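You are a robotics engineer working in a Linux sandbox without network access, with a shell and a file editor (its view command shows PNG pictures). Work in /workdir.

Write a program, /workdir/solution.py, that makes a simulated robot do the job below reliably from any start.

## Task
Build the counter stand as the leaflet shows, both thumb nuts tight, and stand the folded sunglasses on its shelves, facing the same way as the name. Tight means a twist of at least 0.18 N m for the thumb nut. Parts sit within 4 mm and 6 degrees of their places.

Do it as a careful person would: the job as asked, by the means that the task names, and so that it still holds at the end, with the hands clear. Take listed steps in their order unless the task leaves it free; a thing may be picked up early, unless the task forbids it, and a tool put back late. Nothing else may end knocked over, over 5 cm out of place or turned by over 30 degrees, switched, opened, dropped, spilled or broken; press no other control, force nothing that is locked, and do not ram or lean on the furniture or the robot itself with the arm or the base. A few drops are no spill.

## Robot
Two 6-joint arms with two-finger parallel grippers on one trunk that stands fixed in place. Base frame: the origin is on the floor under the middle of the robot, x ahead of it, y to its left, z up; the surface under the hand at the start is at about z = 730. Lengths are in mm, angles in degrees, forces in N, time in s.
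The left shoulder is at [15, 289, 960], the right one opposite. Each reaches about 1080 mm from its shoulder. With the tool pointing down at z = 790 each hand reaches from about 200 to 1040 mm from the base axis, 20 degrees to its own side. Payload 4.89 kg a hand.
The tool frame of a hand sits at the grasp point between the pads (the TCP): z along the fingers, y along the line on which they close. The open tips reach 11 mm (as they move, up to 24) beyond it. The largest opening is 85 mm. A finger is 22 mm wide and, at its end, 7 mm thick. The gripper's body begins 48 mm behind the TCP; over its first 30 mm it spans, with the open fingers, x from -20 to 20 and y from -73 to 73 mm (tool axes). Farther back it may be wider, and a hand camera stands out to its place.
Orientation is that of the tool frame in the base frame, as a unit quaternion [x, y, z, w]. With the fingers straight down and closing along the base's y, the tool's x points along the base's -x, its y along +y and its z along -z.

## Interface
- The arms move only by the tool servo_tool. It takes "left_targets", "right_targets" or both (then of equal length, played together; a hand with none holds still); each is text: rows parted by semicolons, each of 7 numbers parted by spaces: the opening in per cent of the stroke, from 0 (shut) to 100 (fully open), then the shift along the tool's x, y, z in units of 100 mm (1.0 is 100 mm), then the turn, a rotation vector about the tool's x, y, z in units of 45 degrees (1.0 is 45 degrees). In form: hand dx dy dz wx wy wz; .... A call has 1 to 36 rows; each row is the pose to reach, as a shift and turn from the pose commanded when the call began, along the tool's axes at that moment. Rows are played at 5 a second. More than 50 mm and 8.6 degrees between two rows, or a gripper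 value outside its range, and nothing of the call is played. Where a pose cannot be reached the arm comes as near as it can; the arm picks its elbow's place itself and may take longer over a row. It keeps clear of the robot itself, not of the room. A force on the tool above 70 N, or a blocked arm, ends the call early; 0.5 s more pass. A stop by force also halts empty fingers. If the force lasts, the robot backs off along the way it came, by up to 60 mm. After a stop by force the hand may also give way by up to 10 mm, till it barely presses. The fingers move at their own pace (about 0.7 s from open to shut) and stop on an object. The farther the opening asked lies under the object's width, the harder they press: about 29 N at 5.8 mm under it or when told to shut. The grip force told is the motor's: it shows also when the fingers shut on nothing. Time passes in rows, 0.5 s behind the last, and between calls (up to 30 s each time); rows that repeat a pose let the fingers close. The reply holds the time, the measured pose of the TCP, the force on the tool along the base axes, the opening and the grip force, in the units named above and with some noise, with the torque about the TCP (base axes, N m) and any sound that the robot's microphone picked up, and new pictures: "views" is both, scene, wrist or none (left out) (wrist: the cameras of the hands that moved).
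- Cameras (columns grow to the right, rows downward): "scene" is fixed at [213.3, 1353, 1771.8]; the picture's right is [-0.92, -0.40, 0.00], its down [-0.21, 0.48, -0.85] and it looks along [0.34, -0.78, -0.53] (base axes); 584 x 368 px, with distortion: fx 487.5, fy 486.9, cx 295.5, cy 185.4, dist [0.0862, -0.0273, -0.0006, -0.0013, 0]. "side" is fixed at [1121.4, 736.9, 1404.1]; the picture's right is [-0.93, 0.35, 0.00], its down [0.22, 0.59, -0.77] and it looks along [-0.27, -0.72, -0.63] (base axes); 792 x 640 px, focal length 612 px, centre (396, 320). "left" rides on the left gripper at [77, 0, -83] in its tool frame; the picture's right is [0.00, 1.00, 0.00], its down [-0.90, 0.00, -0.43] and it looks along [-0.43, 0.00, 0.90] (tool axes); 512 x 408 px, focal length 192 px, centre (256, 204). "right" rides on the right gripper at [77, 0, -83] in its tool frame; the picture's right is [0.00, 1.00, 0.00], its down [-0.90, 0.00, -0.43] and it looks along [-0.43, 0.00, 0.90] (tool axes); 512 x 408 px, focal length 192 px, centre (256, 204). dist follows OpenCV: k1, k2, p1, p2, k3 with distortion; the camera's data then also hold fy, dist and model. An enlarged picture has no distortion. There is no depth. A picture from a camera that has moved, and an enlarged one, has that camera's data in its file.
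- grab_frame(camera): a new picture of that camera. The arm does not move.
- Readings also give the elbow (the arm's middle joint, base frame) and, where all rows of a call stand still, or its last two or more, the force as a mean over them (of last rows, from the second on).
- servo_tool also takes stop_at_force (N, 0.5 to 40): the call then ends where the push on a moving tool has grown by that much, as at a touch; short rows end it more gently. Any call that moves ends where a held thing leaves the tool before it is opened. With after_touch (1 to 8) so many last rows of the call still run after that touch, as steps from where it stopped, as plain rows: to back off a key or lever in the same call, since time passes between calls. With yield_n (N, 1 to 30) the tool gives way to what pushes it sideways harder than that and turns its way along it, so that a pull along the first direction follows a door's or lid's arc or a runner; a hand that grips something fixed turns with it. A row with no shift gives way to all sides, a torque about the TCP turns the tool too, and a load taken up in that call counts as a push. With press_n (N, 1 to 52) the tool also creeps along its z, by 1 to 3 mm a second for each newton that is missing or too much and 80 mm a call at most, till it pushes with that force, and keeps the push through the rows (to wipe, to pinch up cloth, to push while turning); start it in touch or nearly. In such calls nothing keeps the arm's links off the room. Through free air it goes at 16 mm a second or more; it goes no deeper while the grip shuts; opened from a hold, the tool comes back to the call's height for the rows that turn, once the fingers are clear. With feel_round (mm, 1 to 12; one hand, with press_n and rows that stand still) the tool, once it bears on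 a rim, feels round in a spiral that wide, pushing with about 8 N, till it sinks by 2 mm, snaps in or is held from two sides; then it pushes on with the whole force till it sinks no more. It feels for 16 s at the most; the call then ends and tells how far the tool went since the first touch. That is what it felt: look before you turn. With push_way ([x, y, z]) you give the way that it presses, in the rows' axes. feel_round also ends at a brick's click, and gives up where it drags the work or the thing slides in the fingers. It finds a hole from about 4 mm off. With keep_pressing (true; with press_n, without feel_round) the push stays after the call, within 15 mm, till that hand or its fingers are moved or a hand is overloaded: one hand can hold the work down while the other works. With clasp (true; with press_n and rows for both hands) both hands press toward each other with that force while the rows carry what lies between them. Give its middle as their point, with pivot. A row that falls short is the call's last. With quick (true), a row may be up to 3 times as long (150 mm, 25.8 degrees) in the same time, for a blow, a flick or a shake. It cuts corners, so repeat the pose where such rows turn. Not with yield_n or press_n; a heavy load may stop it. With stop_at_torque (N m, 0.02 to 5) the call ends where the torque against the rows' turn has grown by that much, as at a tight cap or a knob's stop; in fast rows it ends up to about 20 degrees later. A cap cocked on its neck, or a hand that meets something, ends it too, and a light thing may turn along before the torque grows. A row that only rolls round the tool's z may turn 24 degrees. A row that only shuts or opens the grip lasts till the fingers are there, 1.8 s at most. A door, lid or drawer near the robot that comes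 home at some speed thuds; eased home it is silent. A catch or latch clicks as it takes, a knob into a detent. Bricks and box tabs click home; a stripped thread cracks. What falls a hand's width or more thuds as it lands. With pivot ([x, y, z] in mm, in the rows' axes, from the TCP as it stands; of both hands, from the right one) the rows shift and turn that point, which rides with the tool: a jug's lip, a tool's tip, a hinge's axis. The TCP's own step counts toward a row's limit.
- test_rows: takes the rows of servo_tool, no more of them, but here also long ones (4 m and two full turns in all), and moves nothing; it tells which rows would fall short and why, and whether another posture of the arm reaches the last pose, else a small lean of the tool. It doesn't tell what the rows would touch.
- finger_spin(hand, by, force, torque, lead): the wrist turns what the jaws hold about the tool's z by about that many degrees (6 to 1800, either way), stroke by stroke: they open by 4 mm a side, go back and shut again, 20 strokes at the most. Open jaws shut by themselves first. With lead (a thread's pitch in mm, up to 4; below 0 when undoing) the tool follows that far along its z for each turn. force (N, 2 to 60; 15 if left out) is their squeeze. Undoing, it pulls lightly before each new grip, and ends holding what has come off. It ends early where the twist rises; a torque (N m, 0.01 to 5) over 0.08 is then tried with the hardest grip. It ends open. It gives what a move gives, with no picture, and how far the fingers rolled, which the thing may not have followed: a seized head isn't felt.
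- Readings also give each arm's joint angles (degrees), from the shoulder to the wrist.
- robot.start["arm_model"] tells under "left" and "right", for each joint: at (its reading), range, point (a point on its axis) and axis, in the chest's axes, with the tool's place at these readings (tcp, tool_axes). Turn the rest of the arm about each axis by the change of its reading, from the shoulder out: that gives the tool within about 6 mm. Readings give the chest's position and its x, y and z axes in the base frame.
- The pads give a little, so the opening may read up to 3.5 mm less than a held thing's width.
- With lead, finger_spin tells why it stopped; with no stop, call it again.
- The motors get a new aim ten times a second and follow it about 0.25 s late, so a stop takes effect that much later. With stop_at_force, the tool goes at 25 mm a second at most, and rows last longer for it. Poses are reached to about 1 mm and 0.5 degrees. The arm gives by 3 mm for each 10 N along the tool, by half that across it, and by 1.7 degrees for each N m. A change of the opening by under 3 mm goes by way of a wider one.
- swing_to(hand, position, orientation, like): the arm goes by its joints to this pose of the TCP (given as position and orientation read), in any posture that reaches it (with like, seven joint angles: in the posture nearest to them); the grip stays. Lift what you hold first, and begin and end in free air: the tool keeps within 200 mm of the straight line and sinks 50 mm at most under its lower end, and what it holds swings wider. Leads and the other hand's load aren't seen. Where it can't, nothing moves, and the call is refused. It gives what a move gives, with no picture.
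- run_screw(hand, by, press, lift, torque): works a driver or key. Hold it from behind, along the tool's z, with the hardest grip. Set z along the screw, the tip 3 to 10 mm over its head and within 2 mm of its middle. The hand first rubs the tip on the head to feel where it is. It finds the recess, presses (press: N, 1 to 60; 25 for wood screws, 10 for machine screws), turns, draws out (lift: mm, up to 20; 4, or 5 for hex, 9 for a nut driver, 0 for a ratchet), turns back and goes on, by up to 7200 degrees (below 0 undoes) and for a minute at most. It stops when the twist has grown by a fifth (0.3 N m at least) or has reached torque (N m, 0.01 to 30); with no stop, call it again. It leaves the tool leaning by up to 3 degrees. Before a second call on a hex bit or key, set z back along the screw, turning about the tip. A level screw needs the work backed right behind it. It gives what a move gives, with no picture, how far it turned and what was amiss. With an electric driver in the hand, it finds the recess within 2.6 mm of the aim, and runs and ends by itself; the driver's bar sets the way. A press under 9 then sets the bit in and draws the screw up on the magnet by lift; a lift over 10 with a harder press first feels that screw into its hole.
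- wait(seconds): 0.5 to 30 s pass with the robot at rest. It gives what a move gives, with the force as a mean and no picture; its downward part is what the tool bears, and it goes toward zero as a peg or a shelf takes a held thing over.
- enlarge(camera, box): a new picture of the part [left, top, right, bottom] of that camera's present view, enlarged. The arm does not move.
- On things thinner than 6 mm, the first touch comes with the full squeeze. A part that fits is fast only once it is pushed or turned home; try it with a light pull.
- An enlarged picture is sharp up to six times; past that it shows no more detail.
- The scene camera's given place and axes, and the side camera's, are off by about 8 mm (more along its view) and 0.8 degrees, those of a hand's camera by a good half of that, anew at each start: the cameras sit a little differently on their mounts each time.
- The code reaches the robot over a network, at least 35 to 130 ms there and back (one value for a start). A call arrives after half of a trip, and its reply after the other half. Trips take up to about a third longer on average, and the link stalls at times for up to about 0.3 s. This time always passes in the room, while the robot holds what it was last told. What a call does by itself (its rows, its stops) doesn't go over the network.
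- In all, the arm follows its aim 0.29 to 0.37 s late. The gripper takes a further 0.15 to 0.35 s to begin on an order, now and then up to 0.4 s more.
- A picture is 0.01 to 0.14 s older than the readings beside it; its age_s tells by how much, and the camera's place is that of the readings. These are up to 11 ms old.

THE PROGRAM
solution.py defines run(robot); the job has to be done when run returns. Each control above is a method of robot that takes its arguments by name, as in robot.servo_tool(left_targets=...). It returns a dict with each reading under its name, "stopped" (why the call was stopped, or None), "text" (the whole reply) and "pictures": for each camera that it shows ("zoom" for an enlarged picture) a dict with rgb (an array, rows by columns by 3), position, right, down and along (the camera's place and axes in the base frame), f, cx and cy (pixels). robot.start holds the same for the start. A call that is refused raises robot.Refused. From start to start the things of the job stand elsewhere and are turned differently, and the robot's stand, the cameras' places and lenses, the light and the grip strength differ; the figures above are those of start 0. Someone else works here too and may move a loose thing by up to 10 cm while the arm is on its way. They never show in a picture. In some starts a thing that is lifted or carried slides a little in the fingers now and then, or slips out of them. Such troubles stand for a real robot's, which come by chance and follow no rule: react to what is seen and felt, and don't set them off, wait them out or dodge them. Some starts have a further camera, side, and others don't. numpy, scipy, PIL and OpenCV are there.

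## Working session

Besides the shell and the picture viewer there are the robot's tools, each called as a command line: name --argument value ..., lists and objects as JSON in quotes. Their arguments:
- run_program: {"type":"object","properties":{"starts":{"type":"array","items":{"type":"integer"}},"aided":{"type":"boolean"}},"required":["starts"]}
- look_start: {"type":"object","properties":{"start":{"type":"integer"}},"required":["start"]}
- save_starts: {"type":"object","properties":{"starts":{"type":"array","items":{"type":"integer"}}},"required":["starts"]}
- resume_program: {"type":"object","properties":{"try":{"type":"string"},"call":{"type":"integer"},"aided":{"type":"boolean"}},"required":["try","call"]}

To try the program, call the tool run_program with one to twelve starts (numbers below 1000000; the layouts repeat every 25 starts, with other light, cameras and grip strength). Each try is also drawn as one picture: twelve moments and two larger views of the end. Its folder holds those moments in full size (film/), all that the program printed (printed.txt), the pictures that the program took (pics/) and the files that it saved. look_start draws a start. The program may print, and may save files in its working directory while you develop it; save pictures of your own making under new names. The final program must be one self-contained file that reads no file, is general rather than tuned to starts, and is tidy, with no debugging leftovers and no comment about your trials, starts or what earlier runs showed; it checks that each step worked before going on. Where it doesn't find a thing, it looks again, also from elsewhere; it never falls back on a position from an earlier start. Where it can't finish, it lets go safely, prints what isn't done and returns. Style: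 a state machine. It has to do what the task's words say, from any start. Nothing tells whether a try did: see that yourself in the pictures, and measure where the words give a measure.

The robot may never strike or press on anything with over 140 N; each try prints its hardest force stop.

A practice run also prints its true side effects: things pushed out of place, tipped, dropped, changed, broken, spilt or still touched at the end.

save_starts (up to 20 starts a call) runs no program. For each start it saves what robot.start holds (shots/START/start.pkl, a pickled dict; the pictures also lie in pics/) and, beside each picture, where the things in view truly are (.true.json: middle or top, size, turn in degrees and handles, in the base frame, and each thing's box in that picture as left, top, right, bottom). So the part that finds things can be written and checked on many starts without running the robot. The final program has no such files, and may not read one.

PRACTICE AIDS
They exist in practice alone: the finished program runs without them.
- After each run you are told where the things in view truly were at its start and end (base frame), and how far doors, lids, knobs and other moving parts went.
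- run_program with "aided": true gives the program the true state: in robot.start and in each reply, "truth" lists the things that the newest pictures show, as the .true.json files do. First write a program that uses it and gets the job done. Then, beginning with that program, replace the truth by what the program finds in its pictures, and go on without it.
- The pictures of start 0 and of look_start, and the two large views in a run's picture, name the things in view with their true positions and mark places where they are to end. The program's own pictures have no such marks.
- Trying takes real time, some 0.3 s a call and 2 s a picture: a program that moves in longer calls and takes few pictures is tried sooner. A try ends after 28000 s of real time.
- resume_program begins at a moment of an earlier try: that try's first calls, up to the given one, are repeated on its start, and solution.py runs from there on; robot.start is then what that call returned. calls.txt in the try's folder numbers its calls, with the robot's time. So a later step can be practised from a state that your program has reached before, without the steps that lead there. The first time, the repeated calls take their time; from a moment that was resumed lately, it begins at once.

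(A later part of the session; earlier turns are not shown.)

run_program --starts '[0,1,2,3,4,5,6,7,8,9,10,11]' --aided true

```text
start 0: the program ran to its end; ended at 12 s after 9 calls; force stops 0; side effects: none; picture: runs/009_start0/film.png
truly, at the start (base frame, mm): concrete foot middle [832.0, -104.0, 748.0], turned 71.0 degrees; short maple post middle [733.0, 236.0, 787.0], turned -86.0 degrees; small shelf middle [760.0, -460.0, 740.0], turned 105.0 degrees; sample sunglasses middle [639.0, -13.0, 752.0], turned -98.0 degrees; long maple post middle [740.0, 146.0, 814.0], turned -86.0 degrees; small shelf middle [949.0, -441.0, 740.0], turned -92.0 degrees; sample sunglasses middle [677.0, -167.0, 751.0], turned -90.0 degrees; grooved upright middle [808.0, 241.0, 825.0], turned -86.0 degrees; grooved upright middle [815.0, 152.0, 825.0], turned 94.0 degrees; mirror panel middle [890.0, 202.0, 801.0], turned -86.0 degrees; name board middle [1116.0, -389.0, 746.0], turned -117.0 degrees; thumb nut middle [637.0, -238.0, 738.0], turned -61.0 degrees; thumb nut middle [654.0, -422.0, 738.0], turned -154.0 degrees; orange sample sunglasses left temple middle [648.0, -11.0, 757.0], turned to 88.0 degrees (shut 88.0, open 0.0); orange sample sunglasses right temple middle [652.0, -19.0, 757.0], turned to 87.6 degrees (shut 88.0, open 0.0); drilled block middle [808.0, 196.0, 743.0], turned -86.0 degrees
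truly, at the end (base frame, mm): concrete foot middle [832.0, -104.0, 748.0], turned 71.0 degrees; short maple post middle [733.0, 236.0, 787.0], turned -86.0 degrees; small shelf middle [760.0, -460.0, 740.0], turned 105.0 degrees; sample sunglasses middle [639.0, -13.0, 752.0], turned -98.0 degrees; long maple post middle [740.0, 146.0, 814.0], turned -86.0 degrees; small shelf middle [949.0, -441.0, 740.0], turned -92.0 degrees; sample sunglasses middle [677.0, -167.0, 751.0], turned -90.0 degrees; grooved upright middle [808.0, 241.0, 825.0], turned -86.0 degrees; grooved upright middle [815.0, 152.0, 825.0], turned 94.0 degrees; mirror panel middle [890.0, 202.0, 801.0], turned -86.0 degrees; name board middle [1116.0, -389.0, 746.0], turned -117.0 degrees; thumb nut middle [637.0, -238.0, 738.0], turned -61.0 degrees; thumb nut middle [654.0, -422.0, 738.0], turned -154.0 degrees; orange sample sunglasses left temple middle [648.0, -11.0, 757.0], turned to 88.0 degrees (shut 88.0, open 0.0); orange sample sunglasses right temple middle [652.0, -19.0, 757.0], turned to 87.6 degrees (shut 88.0, open 0.0); drilled block middle [808.0, 196.0, 743.0], turned -86.0 degrees
truly, parts that move: orange sample sunglasses left temple turns from 88 (shut) to 0 (open) degrees: 88 at the start, 88 to 88 on the way, 88 at the end; orange sample sunglasses right temple turns from 88 (shut) to 0 (open) degrees: 87.6 at the start, 87.6 to 87.6 on the way, 87.6 at the end

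start 1: the program ran to its end; ended at 13 s after 9 calls; force stops 0; side effects: none; picture: runs/009_start1/film.png
truly, at the start (base frame, mm): concrete foot middle [877.0, -65.0, 748.0], turned 96.0 degrees; short maple post middle [796.0, 369.0, 787.0], turned -79.0 degrees; small shelf middle [752.0, -398.0, 740.0], turned -131.0 degrees; sample sunglasses middle [643.0, 37.0, 752.0], turned -86.0 degrees; long maple post middle [813.0, 281.0, 814.0], turned -79.0 degrees; small shelf middle [946.0, -379.0, 740.0], turned 67.0 degrees; sample sunglasses middle [686.0, -95.0, 751.0], turned -87.0 degrees; grooved upright middle [870.0, 383.0, 825.0], turned -79.0 degrees; grooved upright middle [886.0, 295.0, 825.0], turned 101.0 degrees; mirror panel middle [955.0, 353.0, 801.0], turned -79.0 degrees; name board middle [1092.0, -254.0, 746.0], turned -130.0 degrees; thumb nut middle [750.0, 61.0, 738.0], turned -53.0 degrees; thumb nut middle [703.0, -214.0, 738.0], turned -103.0 degrees; white sample sunglasses right temple middle [700.0, -99.0, 756.0], turned to 87.6 degrees (shut 88.0, open 0.0); white sample sunglasses left temple middle [694.0, -91.0, 756.0], turned to 88.0 degrees (shut 88.0, open 0.0); orange sample sunglasses left temple middle [652.0, 42.0, 757.0], turned to 88.0 degrees (shut 88.0, open 0.0)
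truly, at the end (base frame, mm): concrete foot middle [877.0, -65.0, 748.0], turned 96.0 degrees; short maple post middle [796.0, 369.0, 787.0], turned -79.0 degrees; small shelf middle [752.0, -398.0, 740.0], turned -131.0 degrees; sample sunglasses middle [643.0, 37.0, 752.0], turned -86.0 degrees; long maple post middle [813.0, 281.0, 814.0], turned -79.0 degrees; small shelf middle [946.0, -379.0, 740.0], turned 67.0 degrees; sample sunglasses middle [686.0, -95.0, 751.0], turned -87.0 degrees; grooved upright middle [870.0, 383.0, 825.0], turned -79.0 degrees; grooved upright middle [886.0, 295.0, 825.0], turned 101.0 degrees; mirror panel middle [955.0, 353.0, 801.0], turned -79.0 degrees; name board middle [1092.0, -254.0, 746.0], turned -130.0 degrees; thumb nut middle [750.0, 61.0, 738.0], turned -53.0 degrees; thumb nut middle [703.0, -214.0, 738.0], turned -103.0 degrees; orange sample sunglasses right temple middle [658.0, 35.0, 757.0], turned to 87.6 degrees (shut 88.0, open 0.0); orange sample sunglasses left temple middle [652.0, 42.0, 757.0], turned to 88.0 degrees (shut 88.0, open 0.0); white sample sunglasses left temple middle [694.0, -91.0, 756.0], turned to 88.0 degrees (shut 88.0, open 0.0)
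truly, parts that move: white sample sunglasses right temple turns from 88 (shut) to 0 (open) degrees: 87.6 at the start, 87.6 to 87.6 on the way, 87.6 at the end; white sample sunglasses left temple turns from 88 (shut) to 0 (open) degrees: 88 at the start, 88 to 88 on the way, 88 at the end; orange sample sunglasses left temple turns from 88 (shut) to 0 (open) degrees: 88 at the start, 88 to 88 on the way, 88 at the end; orange sample sunglasses right temple turns from 88 (shut) to 0 (open) degrees: 87.6 at the start, 87.6 to 87.6 on the way, 87.6 at the end

start 2: the program ran to its end; ended at 12 s after 9 calls; force stops 0; side effects: none; picture: runs/009_start2/film.png
truly, at the start (base frame, mm): concrete foot middle [830.0, -75.0, 748.0], turned 107.0 degrees; short maple post middle [677.0, 256.0, 787.0], turned -66.0 degrees; small shelf middle [757.0, -516.0, 740.0], turned -43.0 degrees; sample sunglasses middle [631.0, -69.0, 752.0], turned -88.0 degrees; long maple post middle [713.0, 173.0, 814.0], turned -66.0 degrees; small shelf middle [897.0, -380.0, 740.0], turned -89.0 degrees; sample sunglasses middle [669.0, -244.0, 751.0], turned -84.0 degrees; grooved upright middle [746.0, 286.0, 825.0], turned -66.0 degrees; grooved upright middle [782.0, 203.0, 825.0], turned 114.0 degrees; mirror panel middle [836.0, 276.0, 801.0], turned -66.0 degrees; name board middle [1067.0, -334.0, 746.0], turned -157.0 degrees; thumb nut middle [816.0, -345.0, 738.0], turned 69.0 degrees; thumb nut middle [729.0, -334.0, 738.0], turned 173.0 degrees; white sample sunglasses right temple middle [684.0, -247.0, 756.0], turned to 87.6 degrees (shut 88.0, open 0.0); white sample sunglasses left temple middle [678.0, -239.0, 756.0], turned to 88.0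 degrees (shut 88.0, open 0.0); drilled block middle [761.0, 243.0, 743.0], turned -66.0 degrees
truly, at the end (base frame, mm): concrete foot middle [830.0, -75.0, 748.0], turned 107.0 degrees; short maple post middle [677.0, 256.0, 787.0], turned -66.0 degrees; small shelf middle [757.0, -516.0, 740.0], turned -43.0 degrees; sample sunglasses middle [631.0, -69.0, 752.0], turned -88.0 degrees; long maple post middle [713.0, 173.0, 814.0], turned -66.0 degrees; small shelf middle [897.0, -380.0, 740.0], turned -89.0 degrees; sample sunglasses middle [669.0, -244.0, 751.0], turned -84.0 degrees; grooved upright middle [746.0, 286.0, 825.0], turned -66.0 degrees; grooved upright middle [782.0, 203.0, 825.0], turned 114.0 degrees; mirror panel middle [836.0, 276.0, 801.0], turned -66.0 degrees; name board middle [1067.0, -334.0, 746.0], turned -157.0 degrees; thumb nut middle [816.0, -345.0, 738.0], turned 69.0 degrees; thumb nut middle [729.0, -334.0, 738.0], turned 173.0 degrees; orange sample sunglasses left temple middle [639.0, -65.0, 757.0], turned to 88.0 degrees (shut 88.0, open 0.0); orange sample sunglasses right temple middle [645.0, -72.0, 757.0], turned to 87.6 degrees (shut 88.0, open 0.0)
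truly, parts that move: white sample sunglasses right temple turns from 88 (shut) to 0 (open) degrees: 87.6 at the start, 87.6 to 87.6 on the way, 87.6 at the end; white sample sunglasses left temple turns from 88 (shut) to 0 (open) degrees: 88 at the start, 88 to 88 on the way, 88 at the end; orange sample sunglasses left temple turns from 88 (shut) to 0 (open) degrees: 88 at the start, 88 to 88 on the way, 88 at the end; orange sample sunglasses right temple turns from 88 (shut) to 0 (open) degrees: 87.6 at the start, 87.6 to 87.6 on the way, 87.6 at the end

start 3: the program ran to its end; ended at 12 s after 9 calls; force stops 0; side effects: none; picture: runs/009_start3/film.png
truly, at the start (base frame, mm): concrete foot middle [852.0, -107.0, 748.0], turned -90.0 degrees; short maple post middle [779.0, 290.0, 787.0], turned -95.0 degrees; small shelf middle [761.0, -425.0, 740.0], turned -175.0 degrees; sample sunglasses middle [703.0, -25.0, 752.0], turned -104.0 degrees; long maple post middle [770.0, 200.0, 814.0], turned -95.0 degrees; small shelf middle [1024.0, -129.0, 740.0], turned 39.0 degrees; sample sunglasses middle [665.0, -204.0, 751.0], turned -121.0 degrees; grooved upright middle [853.0, 283.0, 825.0], turned -95.0 degrees; grooved upright middle [845.0, 193.0, 825.0], turned 85.0 degrees; mirror panel middle [927.0, 231.0, 801.0], turned -95.0 degrees; name board middle [1049.0, -285.0, 746.0], turned 4.0 degrees; thumb nut middle [745.0, -242.0, 738.0], turned 127.0 degrees; thumb nut middle [841.0, -333.0, 738.0], turned -108.0 degrees; orange sample sunglasses left temple middle [713.0, -24.0, 757.0], turned to 88.0 degrees (shut 88.0, open 0.0); orange sample sunglasses right temple middle [716.0, -33.0, 757.0], turned to 87.6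 degrees (shut 88.0, open 0.0); white sample sunglasses right temple middle [675.0, -214.0, 756.0], turned to 87.6 degrees (shut 88.0, open 0.0)
truly, at the end (base frame, mm): concrete foot middle [852.0, -107.0, 748.0], turned -90.0 degrees; short maple post middle [779.0, 290.0, 787.0], turned -95.0 degrees; small shelf middle [761.0, -425.0, 740.0], turned -175.0 degrees; sample sunglasses middle [703.0, -25.0, 752.0], turned -104.0 degrees; long maple post middle [770.0, 200.0, 814.0], turned -95.0 degrees; small shelf middle [1024.0, -129.0, 740.0], turned 39.0 degrees; sample sunglasses middle [665.0, -204.0, 751.0], turned -121.0 degrees; grooved upright middle [853.0, 283.0, 825.0], turned -95.0 degrees; grooved upright middle [845.0, 193.0, 825.0], turned 85.0 degrees; mirror panel middle [927.0, 231.0, 801.0], turned -95.0 degrees; name board middle [1049.0, -285.0, 746.0], turned 4.0 degrees; thumb nut middle [745.0, -242.0, 738.0], turned 127.0 degrees; thumb nut middle [841.0, -333.0, 738.0], turned -108.0 degrees; orange sample sunglasses left temple middle [713.0, -24.0, 757.0], turned to 88.0 degrees (shut 88.0, open 0.0); orange sample sunglasses right temple middle [716.0, -33.0, 757.0], turned to 87.6 degrees (shut 88.0, open 0.0)
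truly, parts that move: orange sample sunglasses left temple turns from 88 (shut) to 0 (open) degrees: 88 at the start, 88 to 88 on the way, 88 at the end; orange sample sunglasses right temple turns from 88 (shut) to 0 (open) degrees: 87.6 at the start, 87.6 to 87.6 on the way, 87.6 at the end; white sample sunglasses right temple turns from 88 (shut) to 0 (open) degrees: 87.6 at the start, 87.6 to 87.6 on the way, 87.6 at the end

start 4: the program ran to its end; ended at 12 s after 9 calls; force stops 0; side effects: none; picture: runs/009_start4/film.png
truly, at the start (base frame, mm): concrete foot middle [882.0, -177.0, 748.0], turned -2.0 degrees; short maple post middle [767.0, 251.0, 787.0], turned -98.0 degrees; small shelf middle [783.0, -370.0, 740.0], turned -82.0 degrees; sample sunglasses middle [631.0, -112.0, 752.0], turned -88.0 degrees; long maple post middle [754.0, 162.0, 814.0], turned -98.0 degrees; small shelf middle [944.0, -425.0, 740.0], turned -109.0 degrees; sample sunglasses middle [683.0, -198.0, 751.0], turned -89.0 degrees; grooved upright middle [841.0, 241.0, 825.0], turned -98.0 degrees; grooved upright middle [829.0, 151.0, 825.0], turned 82.0 degrees; mirror panel middle [913.0, 185.0, 801.0], turned -98.0 degrees; name board middle [1100.0, -356.0, 746.0], turned 126.0 degrees; thumb nut middle [707.0, -498.0, 738.0], turned -26.0 degrees; thumb nut middle [663.0, -327.0, 738.0], turned -103.0 degrees; white sample sunglasses left temple middle [692.0, -194.0, 756.0], turned to 88.0 degrees (shut 88.0, open 0.0); white sample sunglasses right temple middle [698.0, -202.0, 756.0], turned to 87.6 degrees (shut 88.0, open 0.0); orange sample sunglasses right temple middle [646.0, -115.0, 757.0], turned to 87.6 degrees (shut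 88.0, open 0.0)
truly, at the end (base frame, mm): concrete foot middle [882.0, -177.0, 748.0], turned -2.0 degrees; short maple post middle [767.0, 251.0, 787.0], turned -98.0 degrees; small shelf middle [783.0, -370.0, 740.0], turned -82.0 degrees; sample sunglasses middle [631.0, -112.0, 752.0], turned -88.0 degrees; long maple post middle [754.0, 162.0, 814.0], turned -98.0 degrees; small shelf middle [944.0, -425.0, 740.0], turned -109.0 degrees; sample sunglasses middle [683.0, -198.0, 751.0], turned -89.0 degrees; grooved upright middle [841.0, 241.0, 825.0], turned -98.0 degrees; grooved upright middle [829.0, 151.0, 825.0], turned 82.0 degrees; mirror panel middle [913.0, 185.0, 801.0], turned -98.0 degrees; name board middle [1100.0, -356.0, 746.0], turned 126.0 degrees; thumb nut middle [707.0, -498.0, 738.0], turned -26.0 degrees; thumb nut middle [663.0, -327.0, 738.0], turned -103.0 degrees; drilled block middle [832.0, 196.0, 743.0], turned -98.0 degrees; orange sample sunglasses left temple middle [640.0, -108.0, 757.0], turned to 88.0 degrees (shut 88.0, open 0.0); orange sample sunglasses right temple middle [646.0, -115.0, 757.0], turned to 87.6 degrees (shut 88.0, open 0.0)
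truly, parts that move: white sample sunglasses left temple turns from 88 (shut) to 0 (open) degrees: 88 at the start, 88 to 88 on the way, 88 at the end; white sample sunglasses right temple turns from 88 (shut) to 0 (open) degrees: 87.6 at the start, 87.6 to 87.6 on the way, 87.6 at the end; orange sample sunglasses right temple turns from 88 (shut) to 0 (open) degrees: 87.6 at the start, 87.6 to 87.6 on the way, 87.6 at the end; orange sample sunglasses left temple turns from 88 (shut) to 0 (open) degrees: 88 at the start, 88 to 88 on the way, 88 at the end

start 5: the program ran to its end; ended at 12 s after 9 calls; force stops 0; side effects: none; picture: runs/009_start5/film.png
truly, at the start (base frame, mm): concrete foot middle [851.0, -104.0, 748.0], turned -91.0 degrees; short maple post middle [755.0, 228.0, 787.0], turned -88.0 degrees; small shelf middle [775.0, -359.0, 740.0], turned -8.0 degrees; sample sunglasses middle [637.0, -70.0, 752.0], turned -77.0 degrees; long maple post middle [759.0, 138.0, 814.0], turned -88.0 degrees; small shelf middle [1060.0, -248.0, 740.0], turned -176.0 degrees; sample sunglasses middle [660.0, -223.0, 751.0], turned -114.0 degrees; grooved upright middle [830.0, 232.0, 825.0], turned -88.0 degrees; grooved upright middle [834.0, 142.0, 825.0], turned 92.0 degrees; mirror panel middle [910.0, 190.0, 801.0], turned -88.0 degrees; name board middle [1041.0, -467.0, 746.0], turned -68.0 degrees; thumb nut middle [651.0, -468.0, 738.0], turned 11.0 degrees; thumb nut middle [746.0, -159.0, 738.0], turned 174.0 degrees; white sample sunglasses right temple middle [671.0, -233.0, 756.0], turned to 87.6 degrees (shut 88.0, open 0.0); white sample sunglasses left temple middle [670.0, -223.0, 756.0], turned to 88.0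 degrees (shut 88.0, open 0.0); orange sample sunglasses left temple middle [644.0, -64.0, 757.0], turned to 88.0 degrees (shut 88.0, open 0.0)
truly, at the end (base frame, mm): concrete foot middle [851.0, -104.0, 748.0], turned -91.0 degrees; short maple post middle [755.0, 228.0, 787.0], turned -88.0 degrees; small shelf middle [775.0, -359.0, 740.0], turned -8.0 degrees; sample sunglasses middle [637.0, -70.0, 752.0], turned -77.0 degrees; long maple post middle [759.0, 138.0, 814.0], turned -88.0 degrees; small shelf middle [1060.0, -248.0, 740.0], turned -176.0 degrees; sample sunglasses middle [660.0, -223.0, 751.0], turned -114.0 degrees; grooved upright middle [830.0, 232.0, 825.0], turned -88.0 degrees; grooved upright middle [834.0, 142.0, 825.0], turned 92.0 degrees; mirror panel middle [910.0, 190.0, 801.0], turned -88.0 degrees; name board middle [1041.0, -467.0, 746.0], turned -68.0 degrees; thumb nut middle [651.0, -468.0, 738.0], turned 11.0 degrees; thumb nut middle [746.0, -159.0, 738.0], turned 174.0 degrees; orange sample sunglasses right temple middle [651.0, -70.0, 757.0], turned to 87.6 degrees (shut 88.0, open 0.0); orange sample sunglasses left temple middle [644.0, -64.0, 757.0], turned to 88.0 degrees (shut 88.0, open 0.0); drilled block middle [829.0, 187.0, 743.0], turned -88.0 degrees
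truly, parts that move: white sample sunglasses right temple turns from 88 (shut) to 0 (open) degrees: 87.6 at the start, 87.6 to 87.6 on the way, 87.6 at the end; white sample sunglasses left temple turns from 88 (shut) to 0 (open) degrees: 88 at the start, 88 to 88 on the way, 88 at the end; orange sample sunglasses left temple turns from 88 (shut) to 0 (open) degrees: 88 at the start, 88 to 88 on the way, 88 at the end; orange sample sunglasses right temple turns from 88 (shut) to 0 (open) degrees: 87.6 at the start, 87.6 to 87.6 on the way, 87.6 at the end

start 6: the program ran to its end; ended at 12 s after 9 calls; force stops 0; side effects: none; picture: runs/009_start6/film.png
truly, at the start (base frame, mm): concrete foot middle [882.0, -125.0, 748.0], turned -100.0 degrees; short maple post middle [677.0, 276.0, 787.0], turned -93.0 degrees; small shelf middle [774.0, -444.0, 740.0], turned -76.0 degrees; sample sunglasses middle [724.0, 43.0, 752.0], turned -61.0 degrees; long maple post middle [673.0, 186.0, 814.0], turned -93.0 degrees; small shelf middle [897.0, -429.0, 740.0], turned -94.0 degrees; sample sunglasses middle [731.0, -262.0, 751.0], turned -97.0 degrees; grooved upright middle [752.0, 273.0, 825.0], turned -93.0 degrees; grooved upright middle [748.0, 183.0, 825.0], turned 87.0 degrees; mirror panel middle [828.0, 224.0, 801.0], turned -93.0 degrees; name board middle [1038.0, -437.0, 746.0], turned -9.0 degrees; thumb nut middle [733.0, -147.0, 738.0], turned -175.0 degrees; thumb nut middle [642.0, -173.0, 738.0], turned 157.0 degrees; orange sample sunglasses left temple middle [730.0, 50.0, 757.0], turned to 88.0 degrees (shut 88.0, open 0.0); orange sample sunglasses right temple middle [738.0, 46.0, 757.0], turned to 87.6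 degrees (shut 88.0, open 0.0); drilled block middle [747.0, 228.0, 743.0], turned -93.0 degrees
truly, at the end (base frame, mm): concrete foot middle [882.0, -125.0, 748.0], turned -100.0 degrees; short maple post middle [677.0, 276.0, 787.0], turned -93.0 degrees; small shelf middle [774.0, -444.0, 740.0], turned -76.0 degrees; sample sunglasses middle [724.0, 43.0, 752.0], turned -61.0 degrees; long maple post middle [673.0, 186.0, 814.0], turned -93.0 degrees; small shelf middle [897.0, -429.0, 740.0], turned -94.0 degrees; sample sunglasses middle [731.0, -262.0, 751.0], turned -97.0 degrees; grooved upright middle [752.0, 273.0, 825.0], turned -93.0 degrees; grooved upright middle [748.0, 183.0, 825.0], turned 87.0 degrees; mirror panel middle [828.0, 224.0, 801.0], turned -93.0 degrees; name board middle [1038.0, -437.0, 746.0], turned -9.0 degrees; thumb nut middle [733.0, -147.0, 738.0], turned -175.0 degrees; thumb nut middle [642.0, -173.0, 738.0], turned 157.0 degrees; orange sample sunglasses right temple middle [738.0, 46.0, 757.0], turned to 87.6 degrees (shut 88.0, open 0.0); orange sample sunglasses left temple middle [730.0, 50.0, 757.0], turned to 88.0 degrees (shut 88.0, open 0.0)
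truly, parts that move: orange sample sunglasses left temple turns from 88 (shut) to 0 (open) degrees: 88 at the start, 88 to 88 on the way, 88 at the end; orange sample sunglasses right temple turns from 88 (shut) to 0 (open) degrees: 87.6 at the start, 87.6 to 87.6 on the way, 87.6 at the end

start 7: the program ran to its end; ended at 12 s after 9 calls; force stops 0; side effects: none; picture: runs/009_start7/film.png
truly, at the start (base frame, mm): concrete foot middle [839.0, -2.0, 748.0], turned -94.0 degrees; short maple post middle [807.0, 344.0, 787.0], turned -76.0 degrees; small shelf middle [739.0, -355.0, 740.0], turned 112.0 degrees; sample sunglasses middle [703.0, 115.0, 752.0], turned -110.0 degrees; long maple post middle [828.0, 257.0, 814.0], turned -76.0 degrees; small shelf middle [932.0, -380.0, 740.0], turned -76.0 degrees; sample sunglasses middle [663.0, -91.0, 751.0], turned -70.0 degrees; grooved upright middle [880.0, 362.0, 825.0], turned -76.0 degrees; grooved upright middle [901.0, 275.0, 825.0], turned 104.0 degrees; mirror panel middle [966.0, 337.0, 801.0], turned -76.0 degrees; name board middle [1065.0, -163.0, 746.0], turned 73.0 degrees; thumb nut middle [793.0, -212.0, 738.0], turned -115.0 degrees; thumb nut middle [740.0, -482.0, 738.0], turned -160.0 degrees; orange sample sunglasses left temple middle [713.0, 116.0, 757.0], turned to 88.0 degrees (shut 88.0, open 0.0); white sample sunglasses right temple middle [678.0, -90.0, 756.0], turned to 87.6 degrees (shut 88.0, open 0.0); white sample sunglasses left temple middle [670.0, -85.0, 756.0], turned to 88.0 degrees (shut 88.0, open 0.0)
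truly, at the end (base frame, mm): concrete foot middle [839.0, -2.0, 748.0], turned -94.0 degrees; short maple post middle [807.0, 344.0, 787.0], turned -76.0 degrees; small shelf middle [739.0, -355.0, 740.0], turned 112.0 degrees; sample sunglasses middle [703.0, 115.0, 752.0], turned -110.0 degrees; long maple post middle [828.0, 257.0, 814.0], turned -76.0 degrees; small shelf middle [932.0, -380.0, 740.0], turned -76.0 degrees; sample sunglasses middle [663.0, -91.0, 751.0], turned -70.0 degrees; grooved upright middle [880.0, 362.0, 825.0], turned -76.0 degrees; grooved upright middle [901.0, 275.0, 825.0], turned 104.0 degrees; mirror panel middle [966.0, 337.0, 801.0], turned -76.0 degrees; name board middle [1065.0, -163.0, 746.0], turned 73.0 degrees; thumb nut middle [793.0, -212.0, 738.0], turned -115.0 degrees; thumb nut middle [740.0, -482.0, 738.0], turned -160.0 degrees; orange sample sunglasses right temple middle [715.0, 107.0, 757.0], turned to 87.6 degrees (shut 88.0, open 0.0); orange sample sunglasses left temple middle [713.0, 116.0, 757.0], turned to 88.0 degrees (shut 88.0, open 0.0); white sample sunglasses right temple middle [678.0, -90.0, 756.0], turned to 87.6 degrees (shut 88.0, open 0.0)
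truly, parts that move: orange sample sunglasses left temple turns from 88 (shut) to 0 (open) degrees: 88 at the start, 88 to 88 on the way, 88 at the end; white sample sunglasses right temple turns from 88 (shut) to 0 (open) degrees: 87.6 at the start, 87.6 to 87.6 on the way, 87.6 at the end; white sample sunglasses left temple turns from 88 (shut) to 0 (open) degrees: 88 at the start, 88 to 88 on the way, 88 at the end; orange sample sunglasses right temple turns from 88 (shut) to 0 (open) degrees: 87.6 at the start, 87.6 to 87.6 on the way, 87.6 at the end

start 8: the program ran to its end; ended at 13 s after 9 calls; force stops 0; side effects: none; picture: runs/009_start8/film.png
truly, at the start (base frame, mm): concrete foot middle [848.0, -50.0, 748.0], turned -90.0 degrees; short maple post middle [738.0, 279.0, 787.0], turned -95.0 degrees; small shelf middle [778.0, -412.0, 740.0], turned 69.0 degrees; sample sunglasses middle [706.0, 23.0, 752.0], turned -79.0 degrees; long maple post middle [730.0, 189.0, 814.0], turned -95.0 degrees; small shelf middle [944.0, -342.0, 740.0], turned 66.0 degrees; sample sunglasses middle [649.0, -166.0, 751.0], turned -110.0 degrees; grooved upright middle [812.0, 273.0, 825.0], turned -95.0 degrees; grooved upright middle [805.0, 183.0, 825.0], turned 85.0 degrees; mirror panel middle [887.0, 221.0, 801.0], turned -95.0 degrees; name board middle [1031.0, -134.0, 746.0], turned 23.0 degrees; thumb nut middle [741.0, -92.0, 738.0], turned 70.0 degrees; thumb nut middle [731.0, -259.0, 738.0], turned 134.0 degrees; white sample sunglasses right temple middle [661.0, -174.0, 756.0], turned to 87.6 degrees (shut 88.0, open 0.0); white sample sunglasses left temple middle [659.0, -165.0, 756.0], turned to 88.0 degrees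 (shut 88.0, open 0.0); orange sample sunglasses left temple middle [714.0, 29.0, 757.0], turned to 88.0 degrees (shut 88.0, open 0.0)
truly, at the end (base frame, mm): concrete foot middle [848.0, -50.0, 748.0], turned -90.0 degrees; short maple post middle [738.0, 279.0, 787.0], turned -95.0 degrees; small shelf middle [778.0, -412.0, 740.0], turned 69.0 degrees; sample sunglasses middle [706.0, 23.0, 752.0], turned -79.0 degrees; long maple post middle [730.0, 189.0, 814.0], turned -95.0 degrees; small shelf middle [944.0, -342.0, 740.0], turned 66.0 degrees; sample sunglasses middle [649.0, -166.0, 751.0], turned -110.0 degrees; grooved upright middle [812.0, 273.0, 825.0], turned -95.0 degrees; grooved upright middle [805.0, 183.0, 825.0], turned 85.0 degrees; mirror panel middle [887.0, 221.0, 801.0], turned -95.0 degrees; name board middle [1031.0, -134.0, 746.0], turned 23.0 degrees; thumb nut middle [741.0, -92.0, 738.0], turned 70.0 degrees; thumb nut middle [731.0, -259.0, 738.0], turned 134.0 degrees; orange sample sunglasses right temple middle [721.0, 22.0, 757.0], turned to 87.6 degrees (shut 88.0, open 0.0); orange sample sunglasses left temple middle [714.0, 29.0, 757.0], turned to 88.0 degrees (shut 88.0, open 0.0); drilled block middle [806.0, 228.0, 743.0], turned -95.0 degrees
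truly, parts that move: white sample sunglasses right temple turns from 88 (shut) to 0 (open) degrees: 87.6 at the start, 87.6 to 87.6 on the way, 87.6 at the end; white sample sunglasses left temple turns from 88 (shut) to 0 (open) degrees: 88 at the start, 88 to 88 on the way, 88 at the end; orange sample sunglasses left temple turns from 88 (shut) to 0 (open) degrees: 88 at the start, 88 to 88 on the way, 88 at the end; orange sample sunglasses right temple turns from 88 (shut) to 0 (open) degrees: 87.6 at the start, 87.6 to 87.6 on the way, 87.6 at the end

start 9: the program ran to its end; ended at 12 s after 9 calls; force stops 0; side effects: none; picture: runs/009_start9/film.png
truly, at the start (base frame, mm): concrete foot middle [852.0, -65.0, 748.0], turned 91.0 degrees; short maple post middle [767.0, 265.0, 787.0], turned -75.0 degrees; small shelf middle [873.0, -409.0, 740.0], turned -37.0 degrees; sample sunglasses middle [710.0, 33.0, 752.0], turned -83.0 degrees; long maple post middle [790.0, 178.0, 814.0], turned -75.0 degrees; small shelf middle [1023.0, -221.0, 740.0], turned 174.0 degrees; sample sunglasses middle [686.0, -263.0, 751.0], turned -87.0 degrees; grooved upright middle [840.0, 285.0, 825.0], turned -75.0 degrees; grooved upright middle [863.0, 198.0, 825.0], turned 105.0 degrees; mirror panel middle [927.0, 261.0, 801.0], turned -75.0 degrees; name board middle [1049.0, -80.0, 746.0], turned -92.0 degrees; thumb nut middle [652.0, -428.0, 738.0], turned -132.0 degrees; thumb nut middle [744.0, -205.0, 738.0], turned 153.0 degrees; white sample sunglasses right temple middle [700.0, -266.0, 756.0], turned to 87.6 degrees (shut 88.0, open 0.0); white sample sunglasses left temple middle [694.0, -259.0, 756.0], turned to 88.0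 degrees (shut 88.0, open 0.0); orange sample sunglasses left temple middle [718.0, 38.0, 757.0], turned to 88.0 degrees (shut 88.0, open 0.0)
truly, at the end (base frame, mm): concrete foot middle [852.0, -65.0, 748.0], turned 91.0 degrees; short maple post middle [767.0, 265.0, 787.0], turned -75.0 degrees; small shelf middle [873.0, -409.0, 740.0], turned -37.0 degrees; sample sunglasses middle [710.0, 33.0, 752.0], turned -83.0 degrees; long maple post middle [790.0, 178.0, 814.0], turned -75.0 degrees; small shelf middle [1023.0, -221.0, 740.0], turned 174.0 degrees; sample sunglasses middle [686.0, -263.0, 751.0], turned -87.0 degrees; grooved upright middle [840.0, 285.0, 825.0], turned -75.0 degrees; grooved upright middle [863.0, 198.0, 825.0], turned 105.0 degrees; mirror panel middle [927.0, 261.0, 801.0], turned -75.0 degrees; name board middle [1049.0, -80.0, 746.0], turned -92.0 degrees; thumb nut middle [652.0, -428.0, 738.0], turned -132.0 degrees; thumb nut middle [744.0, -205.0, 738.0], turned 153.0 degrees; orange sample sunglasses right temple middle [725.0, 31.0, 757.0], turned to 87.6 degrees (shut 88.0, open 0.0); orange sample sunglasses left temple middle [718.0, 38.0, 757.0], turned to 88.0 degrees (shut 88.0, open 0.0)
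truly, parts that move: white sample sunglasses right temple turns from 88 (shut) to 0 (open) degrees: 87.6 at the start, 87.6 to 87.6 on the way, 87.6 at the end; white sample sunglasses left temple turns from 88 (shut) to 0 (open) degrees: 88 at the start, 88 to 88 on the way, 88 at the end; orange sample sunglasses left temple turns from 88 (shut) to 0 (open) degrees: 88 at the start, 88 to 88 on the way, 88 at the end; orange sample sunglasses right temple turns from 88 (shut) to 0 (open) degrees: 87.6 at the start, 87.6 to 87.6 on the way, 87.6 at the end

start 10: the program ran to its end; ended at 11 s after 9 calls; force stops 0; side effects: none; picture: runs/009_start10/film.png
truly, at the start (base frame, mm): concrete foot middle [811.0, -24.0, 748.0], turned -81.0 degrees; short maple post middle [756.0, 318.0, 787.0], turned -72.0 degrees; small shelf middle [981.0, -71.0, 740.0], turned 106.0 degrees; sample sunglasses middle [669.0, 80.0, 752.0], turned -77.0 degrees; long maple post middle [785.0, 232.0, 814.0], turned -72.0 degrees; small shelf middle [881.0, -360.0, 740.0], turned 148.0 degrees; sample sunglasses middle [653.0, -101.0, 751.0], turned -75.0 degrees; grooved upright middle [828.0, 341.0, 825.0], turned -72.0 degrees; grooved upright middle [856.0, 256.0, 825.0], turned 108.0 degrees; mirror panel middle [916.0, 323.0, 801.0], turned -72.0 degrees; name board middle [1038.0, -386.0, 746.0], turned -107.0 degrees; thumb nut middle [704.0, -343.0, 738.0], turned 154.0 degrees; thumb nut middle [755.0, -263.0, 738.0], turned -9.0 degrees; drilled block middle [839.0, 298.0, 743.0], turned -72.0 degrees; white sample sunglasses right temple middle [668.0, -101.0, 756.0], turned to 87.6 degrees (shut 88.0, open 0.0); white sample sunglasses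 left temple middle [661.0, -95.0, 756.0], turned to 88.0 degrees (shut 88.0, open 0.0)
truly, at the end (base frame, mm): concrete foot middle [811.0, -24.0, 748.0], turned -81.0 degrees; short maple post middle [756.0, 318.0, 787.0], turned -72.0 degrees; small shelf middle [981.0, -71.0, 740.0], turned 106.0 degrees; sample sunglasses middle [669.0, 80.0, 752.0], turned -77.0 degrees; long maple post middle [785.0, 232.0, 814.0], turned -72.0 degrees; small shelf middle [881.0, -360.0, 740.0], turned 148.0 degrees; sample sunglasses middle [653.0, -101.0, 751.0], turned -75.0 degrees; grooved upright middle [828.0, 341.0, 825.0], turned -72.0 degrees; grooved upright middle [856.0, 256.0, 825.0], turned 108.0 degrees; mirror panel middle [916.0, 323.0, 801.0], turned -72.0 degrees; name board middle [1038.0, -386.0, 746.0], turned -107.0 degrees; thumb nut middle [704.0, -343.0, 738.0], turned 154.0 degrees; thumb nut middle [755.0, -263.0, 738.0], turned -9.0 degrees; orange sample sunglasses right temple middle [683.0, 79.0, 757.0], turned to 87.6 degrees (shut 88.0, open 0.0); orange sample sunglasses left temple middle [676.0, 85.0, 757.0], turned to 88.0 degrees (shut 88.0, open 0.0); white sample sunglasses left temple middle [661.0, -95.0, 756.0], turned to 88.0 degrees (shut 88.0, open 0.0)
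truly, parts that move: white sample sunglasses right temple turns from 88 (shut) to 0 (open) degrees: 87.6 at the start, 87.6 to 87.6 on the way, 87.6 at the end; white sample sunglasses left temple turns from 88 (shut) to 0 (open) degrees: 88 at the start, 88 to 88 on the way, 88 at the end; orange sample sunglasses left temple turns from 88 (shut) to 0 (open) degrees: 88 at the start, 88 to 88 on the way, 88 at the end; orange sample sunglasses right temple turns from 88 (shut) to 0 (open) degrees: 87.6 at the start, 87.6 to 87.6 on the way, 87.6 at the end

start 11: the program ran to its end; ended at 13 s after 9 calls; force stops 0; side effects: none; picture: runs/009_start11/film.png
truly, at the start (base frame, mm): concrete foot middle [812.0, -32.0, 748.0], turned -83.0 degrees; short maple post middle [687.0, 379.0, 787.0], turned -105.0 degrees; small shelf middle [849.0, -434.0, 740.0], turned 8.0 degrees; sample sunglasses middle [646.0, 100.0, 752.0], turned -93.0 degrees; long maple post middle [664.0, 292.0, 814.0], turned -105.0 degrees; small shelf middle [1049.0, -76.0, 740.0], turned -138.0 degrees; sample sunglasses middle [692.0, -139.0, 751.0], turned -100.0 degrees; grooved upright middle [760.0, 361.0, 825.0], turned -105.0 degrees; grooved upright middle [737.0, 273.0, 825.0], turned 75.0 degrees; mirror panel middle [824.0, 297.0, 801.0], turned -105.0 degrees; name board middle [984.0, -288.0, 746.0], turned 8.0 degrees; thumb nut middle [630.0, -72.0, 738.0], turned -176.0 degrees; thumb nut middle [642.0, -304.0, 738.0], turned 52.0 degrees; white sample sunglasses right temple middle [706.0, -145.0, 756.0], turned to 87.6 degrees (shut 88.0, open 0.0); white sample sunglasses left temple middle [702.0, -137.0, 756.0], turned to 88.0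 degrees (shut 88.0, open 0.0); orange sample sunglasses left temple middle [655.0, 103.0, 757.0], turned to 88.0 degrees (shut 88.0, open 0.0)
truly, at the end (base frame, mm): concrete foot middle [812.0, -32.0, 748.0], turned -83.0 degrees; short maple post middle [687.0, 379.0, 787.0], turned -105.0 degrees; small shelf middle [849.0, -434.0, 740.0], turned 8.0 degrees; sample sunglasses middle [646.0, 100.0, 752.0], turned -93.0 degrees; long maple post middle [664.0, 292.0, 814.0], turned -105.0 degrees; small shelf middle [1049.0, -76.0, 740.0], turned -138.0 degrees; sample sunglasses middle [692.0, -139.0, 751.0], turned -100.0 degrees; grooved upright middle [760.0, 361.0, 825.0], turned -105.0 degrees; grooved upright middle [737.0, 273.0, 825.0], turned 75.0 degrees; mirror panel middle [824.0, 297.0, 801.0], turned -105.0 degrees; name board middle [984.0, -288.0, 746.0], turned 8.0 degrees; thumb nut middle [630.0, -72.0, 738.0], turned -176.0 degrees; thumb nut middle [642.0, -304.0, 738.0], turned 52.0 degrees; orange sample sunglasses right temple middle [660.0, 95.0, 757.0], turned to 87.6 degrees (shut 88.0, open 0.0); orange sample sunglasses left temple middle [655.0, 103.0, 757.0], turned to 88.0 degrees (shut 88.0, open 0.0); white sample sunglasses left temple middle [702.0, -137.0, 756.0], turned to 88.0 degrees (shut 88.0, open 0.0)
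truly, parts that move: white sample sunglasses right temple turns from 88 (shut) to 0 (open) degrees: 87.6 at the start, 87.6 to 87.6 on the way, 87.6 at the end; white sample sunglasses left temple turns from 88 (shut) to 0 (open) degrees: 88 at the start, 88 to 88 on the way, 88 at the end; orange sample sunglasses left temple turns from 88 (shut) to 0 (open) degrees: 88 at the start, 88 to 88 on the way, 88 at the end; orange sample sunglasses right temple turns from 88 (shut) to 0 (open) degrees: 87.6 at the start, 87.6 to 87.6 on the way, 87.6 at the end
```

```bash
cd /workdir; ls -d runs/*; ls -l --time-style=full-iso runs/*/survey.pkl | awk '{print $7,$9}'
```

```text
runs/003_start4
runs/004_start4
runs/005_start0
runs/006_start0
runs/007_start0
runs/008_start0
runs/009_start0
runs/009_start1
runs/009_start10
runs/009_start11
runs/009_start2
runs/009_start3
runs/009_start4
runs/009_start5
runs/009_start6
runs/009_start7
runs/009_start8
runs/009_start9
16:17:02.519499692 runs/009_start0/survey.pkl
16:16:39.302833004 runs/009_start1/survey.pkl
16:16:39.434043810 runs/009_start10/survey.pkl
16:17:26.575341872 runs/009_start11/survey.pkl
16:17:29.372575775 runs/009_start2/survey.pkl
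16:17:26.923236960 runs/009_start3/survey.pkl
16:17:24.851236889 runs/009_start4/survey.pkl
16:17:05.217689548 runs/009_start5/survey.pkl
16:16:42.560137270 runs/009_start6/survey.pkl
16:16:39.128197427 runs/009_start7/survey.pkl
16:17:02.124575233 runs/009_start8/survey.pkl
16:17:01.635236089 runs/009_start9/survey.pkl
```

```bash
cd /workdir; ls; ls dev runs; cat dev/qlib.py
```

```text
dev
pics
runs
shots
solution.py
start0
summ.py
summ.txt
dev:
cal0.pkl
e1.py
e2.py
e3.py
e4.py
e5.py
kin0.py
lay.py
m1.py
m2.py
m3.py
m4.py
m5.py
meas.py
mont.py
qlib.py
r1.py

runs:
003_start4
004_start4
005_start0
006_start0
007_start0
008_start0
009_start0
009_start1
009_start10
009_start11
009_start2
009_start3
009_start4
009_start5
009_start6
009_start7
009_start8
009_start9
import numpy as np, cv2, pickle, time
from scipy.spatial.transform import Rotation as Rot
np.set_printoptions(precision=2,suppress=True,linewidth=160)
UP=np.array([0,0,1.])
SIDE={'left':1,'right':-1}
def unit(v):
    v=np.asarray(v,float); return v/np.linalg.norm(v)
def rotv(v): return Rot.from_rotvec(np.radians(np.asarray(v,float))).as_matrix()
def rz(a): return rotv([0,0,a])
def logr(R): return np.degrees(Rot.from_matrix(R).as_rotvec())
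def ik(h,p,R,flip=1):
    s=SIDE[h]; z=R[:,2]
    rel=p-242*z-np.array([60,420*s,960.])
    rho=np.hypot(rel[0],rel[1])
    if rho<140: return None
    phi=np.arctan2(rel[1],rel[0])+s*np.arcsin(134/rho)
    u=np.array([np.cos(phi),np.sin(phi),0]); n=np.array([-u[1],u[0],0])
    q5=flip*np.arccos(np.clip(-s*z@n,-1,1))
    t0=(z-(z@n)*n)/np.sin(q5)
    psi=np.arctan2(-t0[2],t0@u)
    d=np.sin(psi)*u+np.cos(psi)*UP
    w=rel-100*d; a,b=w@u,w[2]; L=np.hypot(a,b)
    c=(L*L-425**2-392**2)/(2*425*392)
    if abs(c)>1: return None
    q3=np.arccos(c); q1=np.arctan2(a,b)-np.arctan2(392*np.sin(q3),425+392*np.cos(q3))
    q4=q1+q3+np.pi/2-psi
    q6=np.arctan2(np.cross(-d,R[:,0])@(-s*z),-d@R[:,0])
    q=np.degrees([-s*phi,q1,q3,q4,q5,q6]); q[3]=(q[3]+76)%360-76
    return q
def tool(az,tilt=0,roll=0):
    """z leans towards azimuth az by tilt; roll about own z (0: camera on near side)"""
    R0=np.array([[-1,0,0],[0,1,0],[0,0,-1.]])
    return rz(az)@rotv([0,-tilt,0])@R0@rz(roll)
CAM_P=np.array([77,0,-83.]); CAM_R=np.array([[0,1,0],[-.9027,0,-.4303],[-.4303,0,.9027]]).T
CAM_R=Rot.from_matrix(CAM_R).as_matrix()
def view_pose(target,dist,az,tilt,roll=0):
    Rc=tool(az,tilt,roll)@np.array([[0,1,0],[-1,0,0],[0,0,1.]]).T
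    R=Rc@CAM_R.T
    c=np.asarray(target,float)-dist*Rc[:,2]
    return c-R@CAM_P,R
def project(pic,P):
    d=np.atleast_2d(P)-pic['position']
    z=d@pic['along']
    return np.c_[pic['cx']+pic['f']*(d@pic['right'])/z,pic['cy']+pic['f']*(d@pic['down'])/z]
class Bot:
    def __init__(s,robot):
        s.robot=robot; s.r=dict(robot.start); s.g={'left':100,'right':100}; s.pics=[]
        s.truth=robot.start.get('truth')
    def upd(s,r):
        s.r.update(r); s.last=r
        if r.get('stopped'): print('STOPPED',r['stopped'])
        return r
    def pose(s,h): return np.array(s.r[h+'_position']),Rot.from_quat(s.r[h+'_orientation']).as_matrix()
    def q(s,h): return np.array(s.r[h+'_joint angles'])[[0,1,3,4,5,6]]
    def rows(s,h,poses,g=None):
        p0,R0=s.pose(h); g=s.g[h] if g is None else g; s.g[h]=g
        return '; '.join(' '.join(['%.2f'%g]+['%.5f'%v for v in np.r_[R0.T@(p-p0)/100,logr(R0.T@R)/45]]) for p,R in poses)
    def line(s,h,p,R,step=45,turn=8,g=None,hold=0,**kw):
        p=np.asarray(p,float)
        while True:
            p0,R0=s.pose(h); w=logr(R0.T@R)
            n=max(1,int(np.ceil(max(np.linalg.norm(p-p0)/step,np.linalg.norm(w)/turn))))
            poses=[(p0+(p-p0)*k/n,R0@rotv(w*k/n)) for k in range(1,n+1)]+[(p,R)]*hold
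            r=s.upd(s.robot.servo_tool(**{h+'_targets':s.rows(h,poses[:36],g)},**kw))
            if len(poses)<=36 or r['stopped']: return r
    def jmove(s,h,p,R):
        q=ik(h,np.asarray(p,float),R)
        if q is None: print('unreachable',p); return None
        like=[q[0],q[1],0,*q[2:]]
        try:
            return s.upd(s.robot.swing_to(hand=h,position=[float(x) for x in p],orientation=[float(x) for x in Rot.from_matrix(R).as_quat()],like=[float(x) for x in like]))
        except s.robot.Refused as e:
            print('refused',e); return None
    def grip(s,h,g,n=1):
        p,R=s.pose(h); s.g[h]=g
        return s.upd(s.robot.servo_tool(**{h+'_targets':'; '.join(['%.2f 0 0 0 0 0 0'%g]*n)}))
    def shot(s,h,tag=''):
        r=s.robot.grab_frame(camera=h); pic=r['pictures'][h]; pic['tag']=tag; pic['hand']=h
        if h in SIDE: pic['tcp']=s.pose(h)
        s.pics.append(pic); return pic
    def zoom(s,h,k,centre=(256,204),tag=''):
        w,hh=256/k,204/k
        c=[min(max(centre[0],w),512-w),min(max(centre[1],hh),408-hh)]
        r=s.robot.enlarge(camera=h,box=[int(round(x)) for x in (c[0]-w,c[1]-hh,c[0]+w,c[1]+hh)]); pic=r['pictures']['zoom']; pic['tag']=tag; pic['hand']=h; pic['tcp']=s.pose(h)
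        s.pics.append(pic); return pic
    def save(s,name='pics.pkl'): pickle.dump(s.pics,open(name,'wb'))
```

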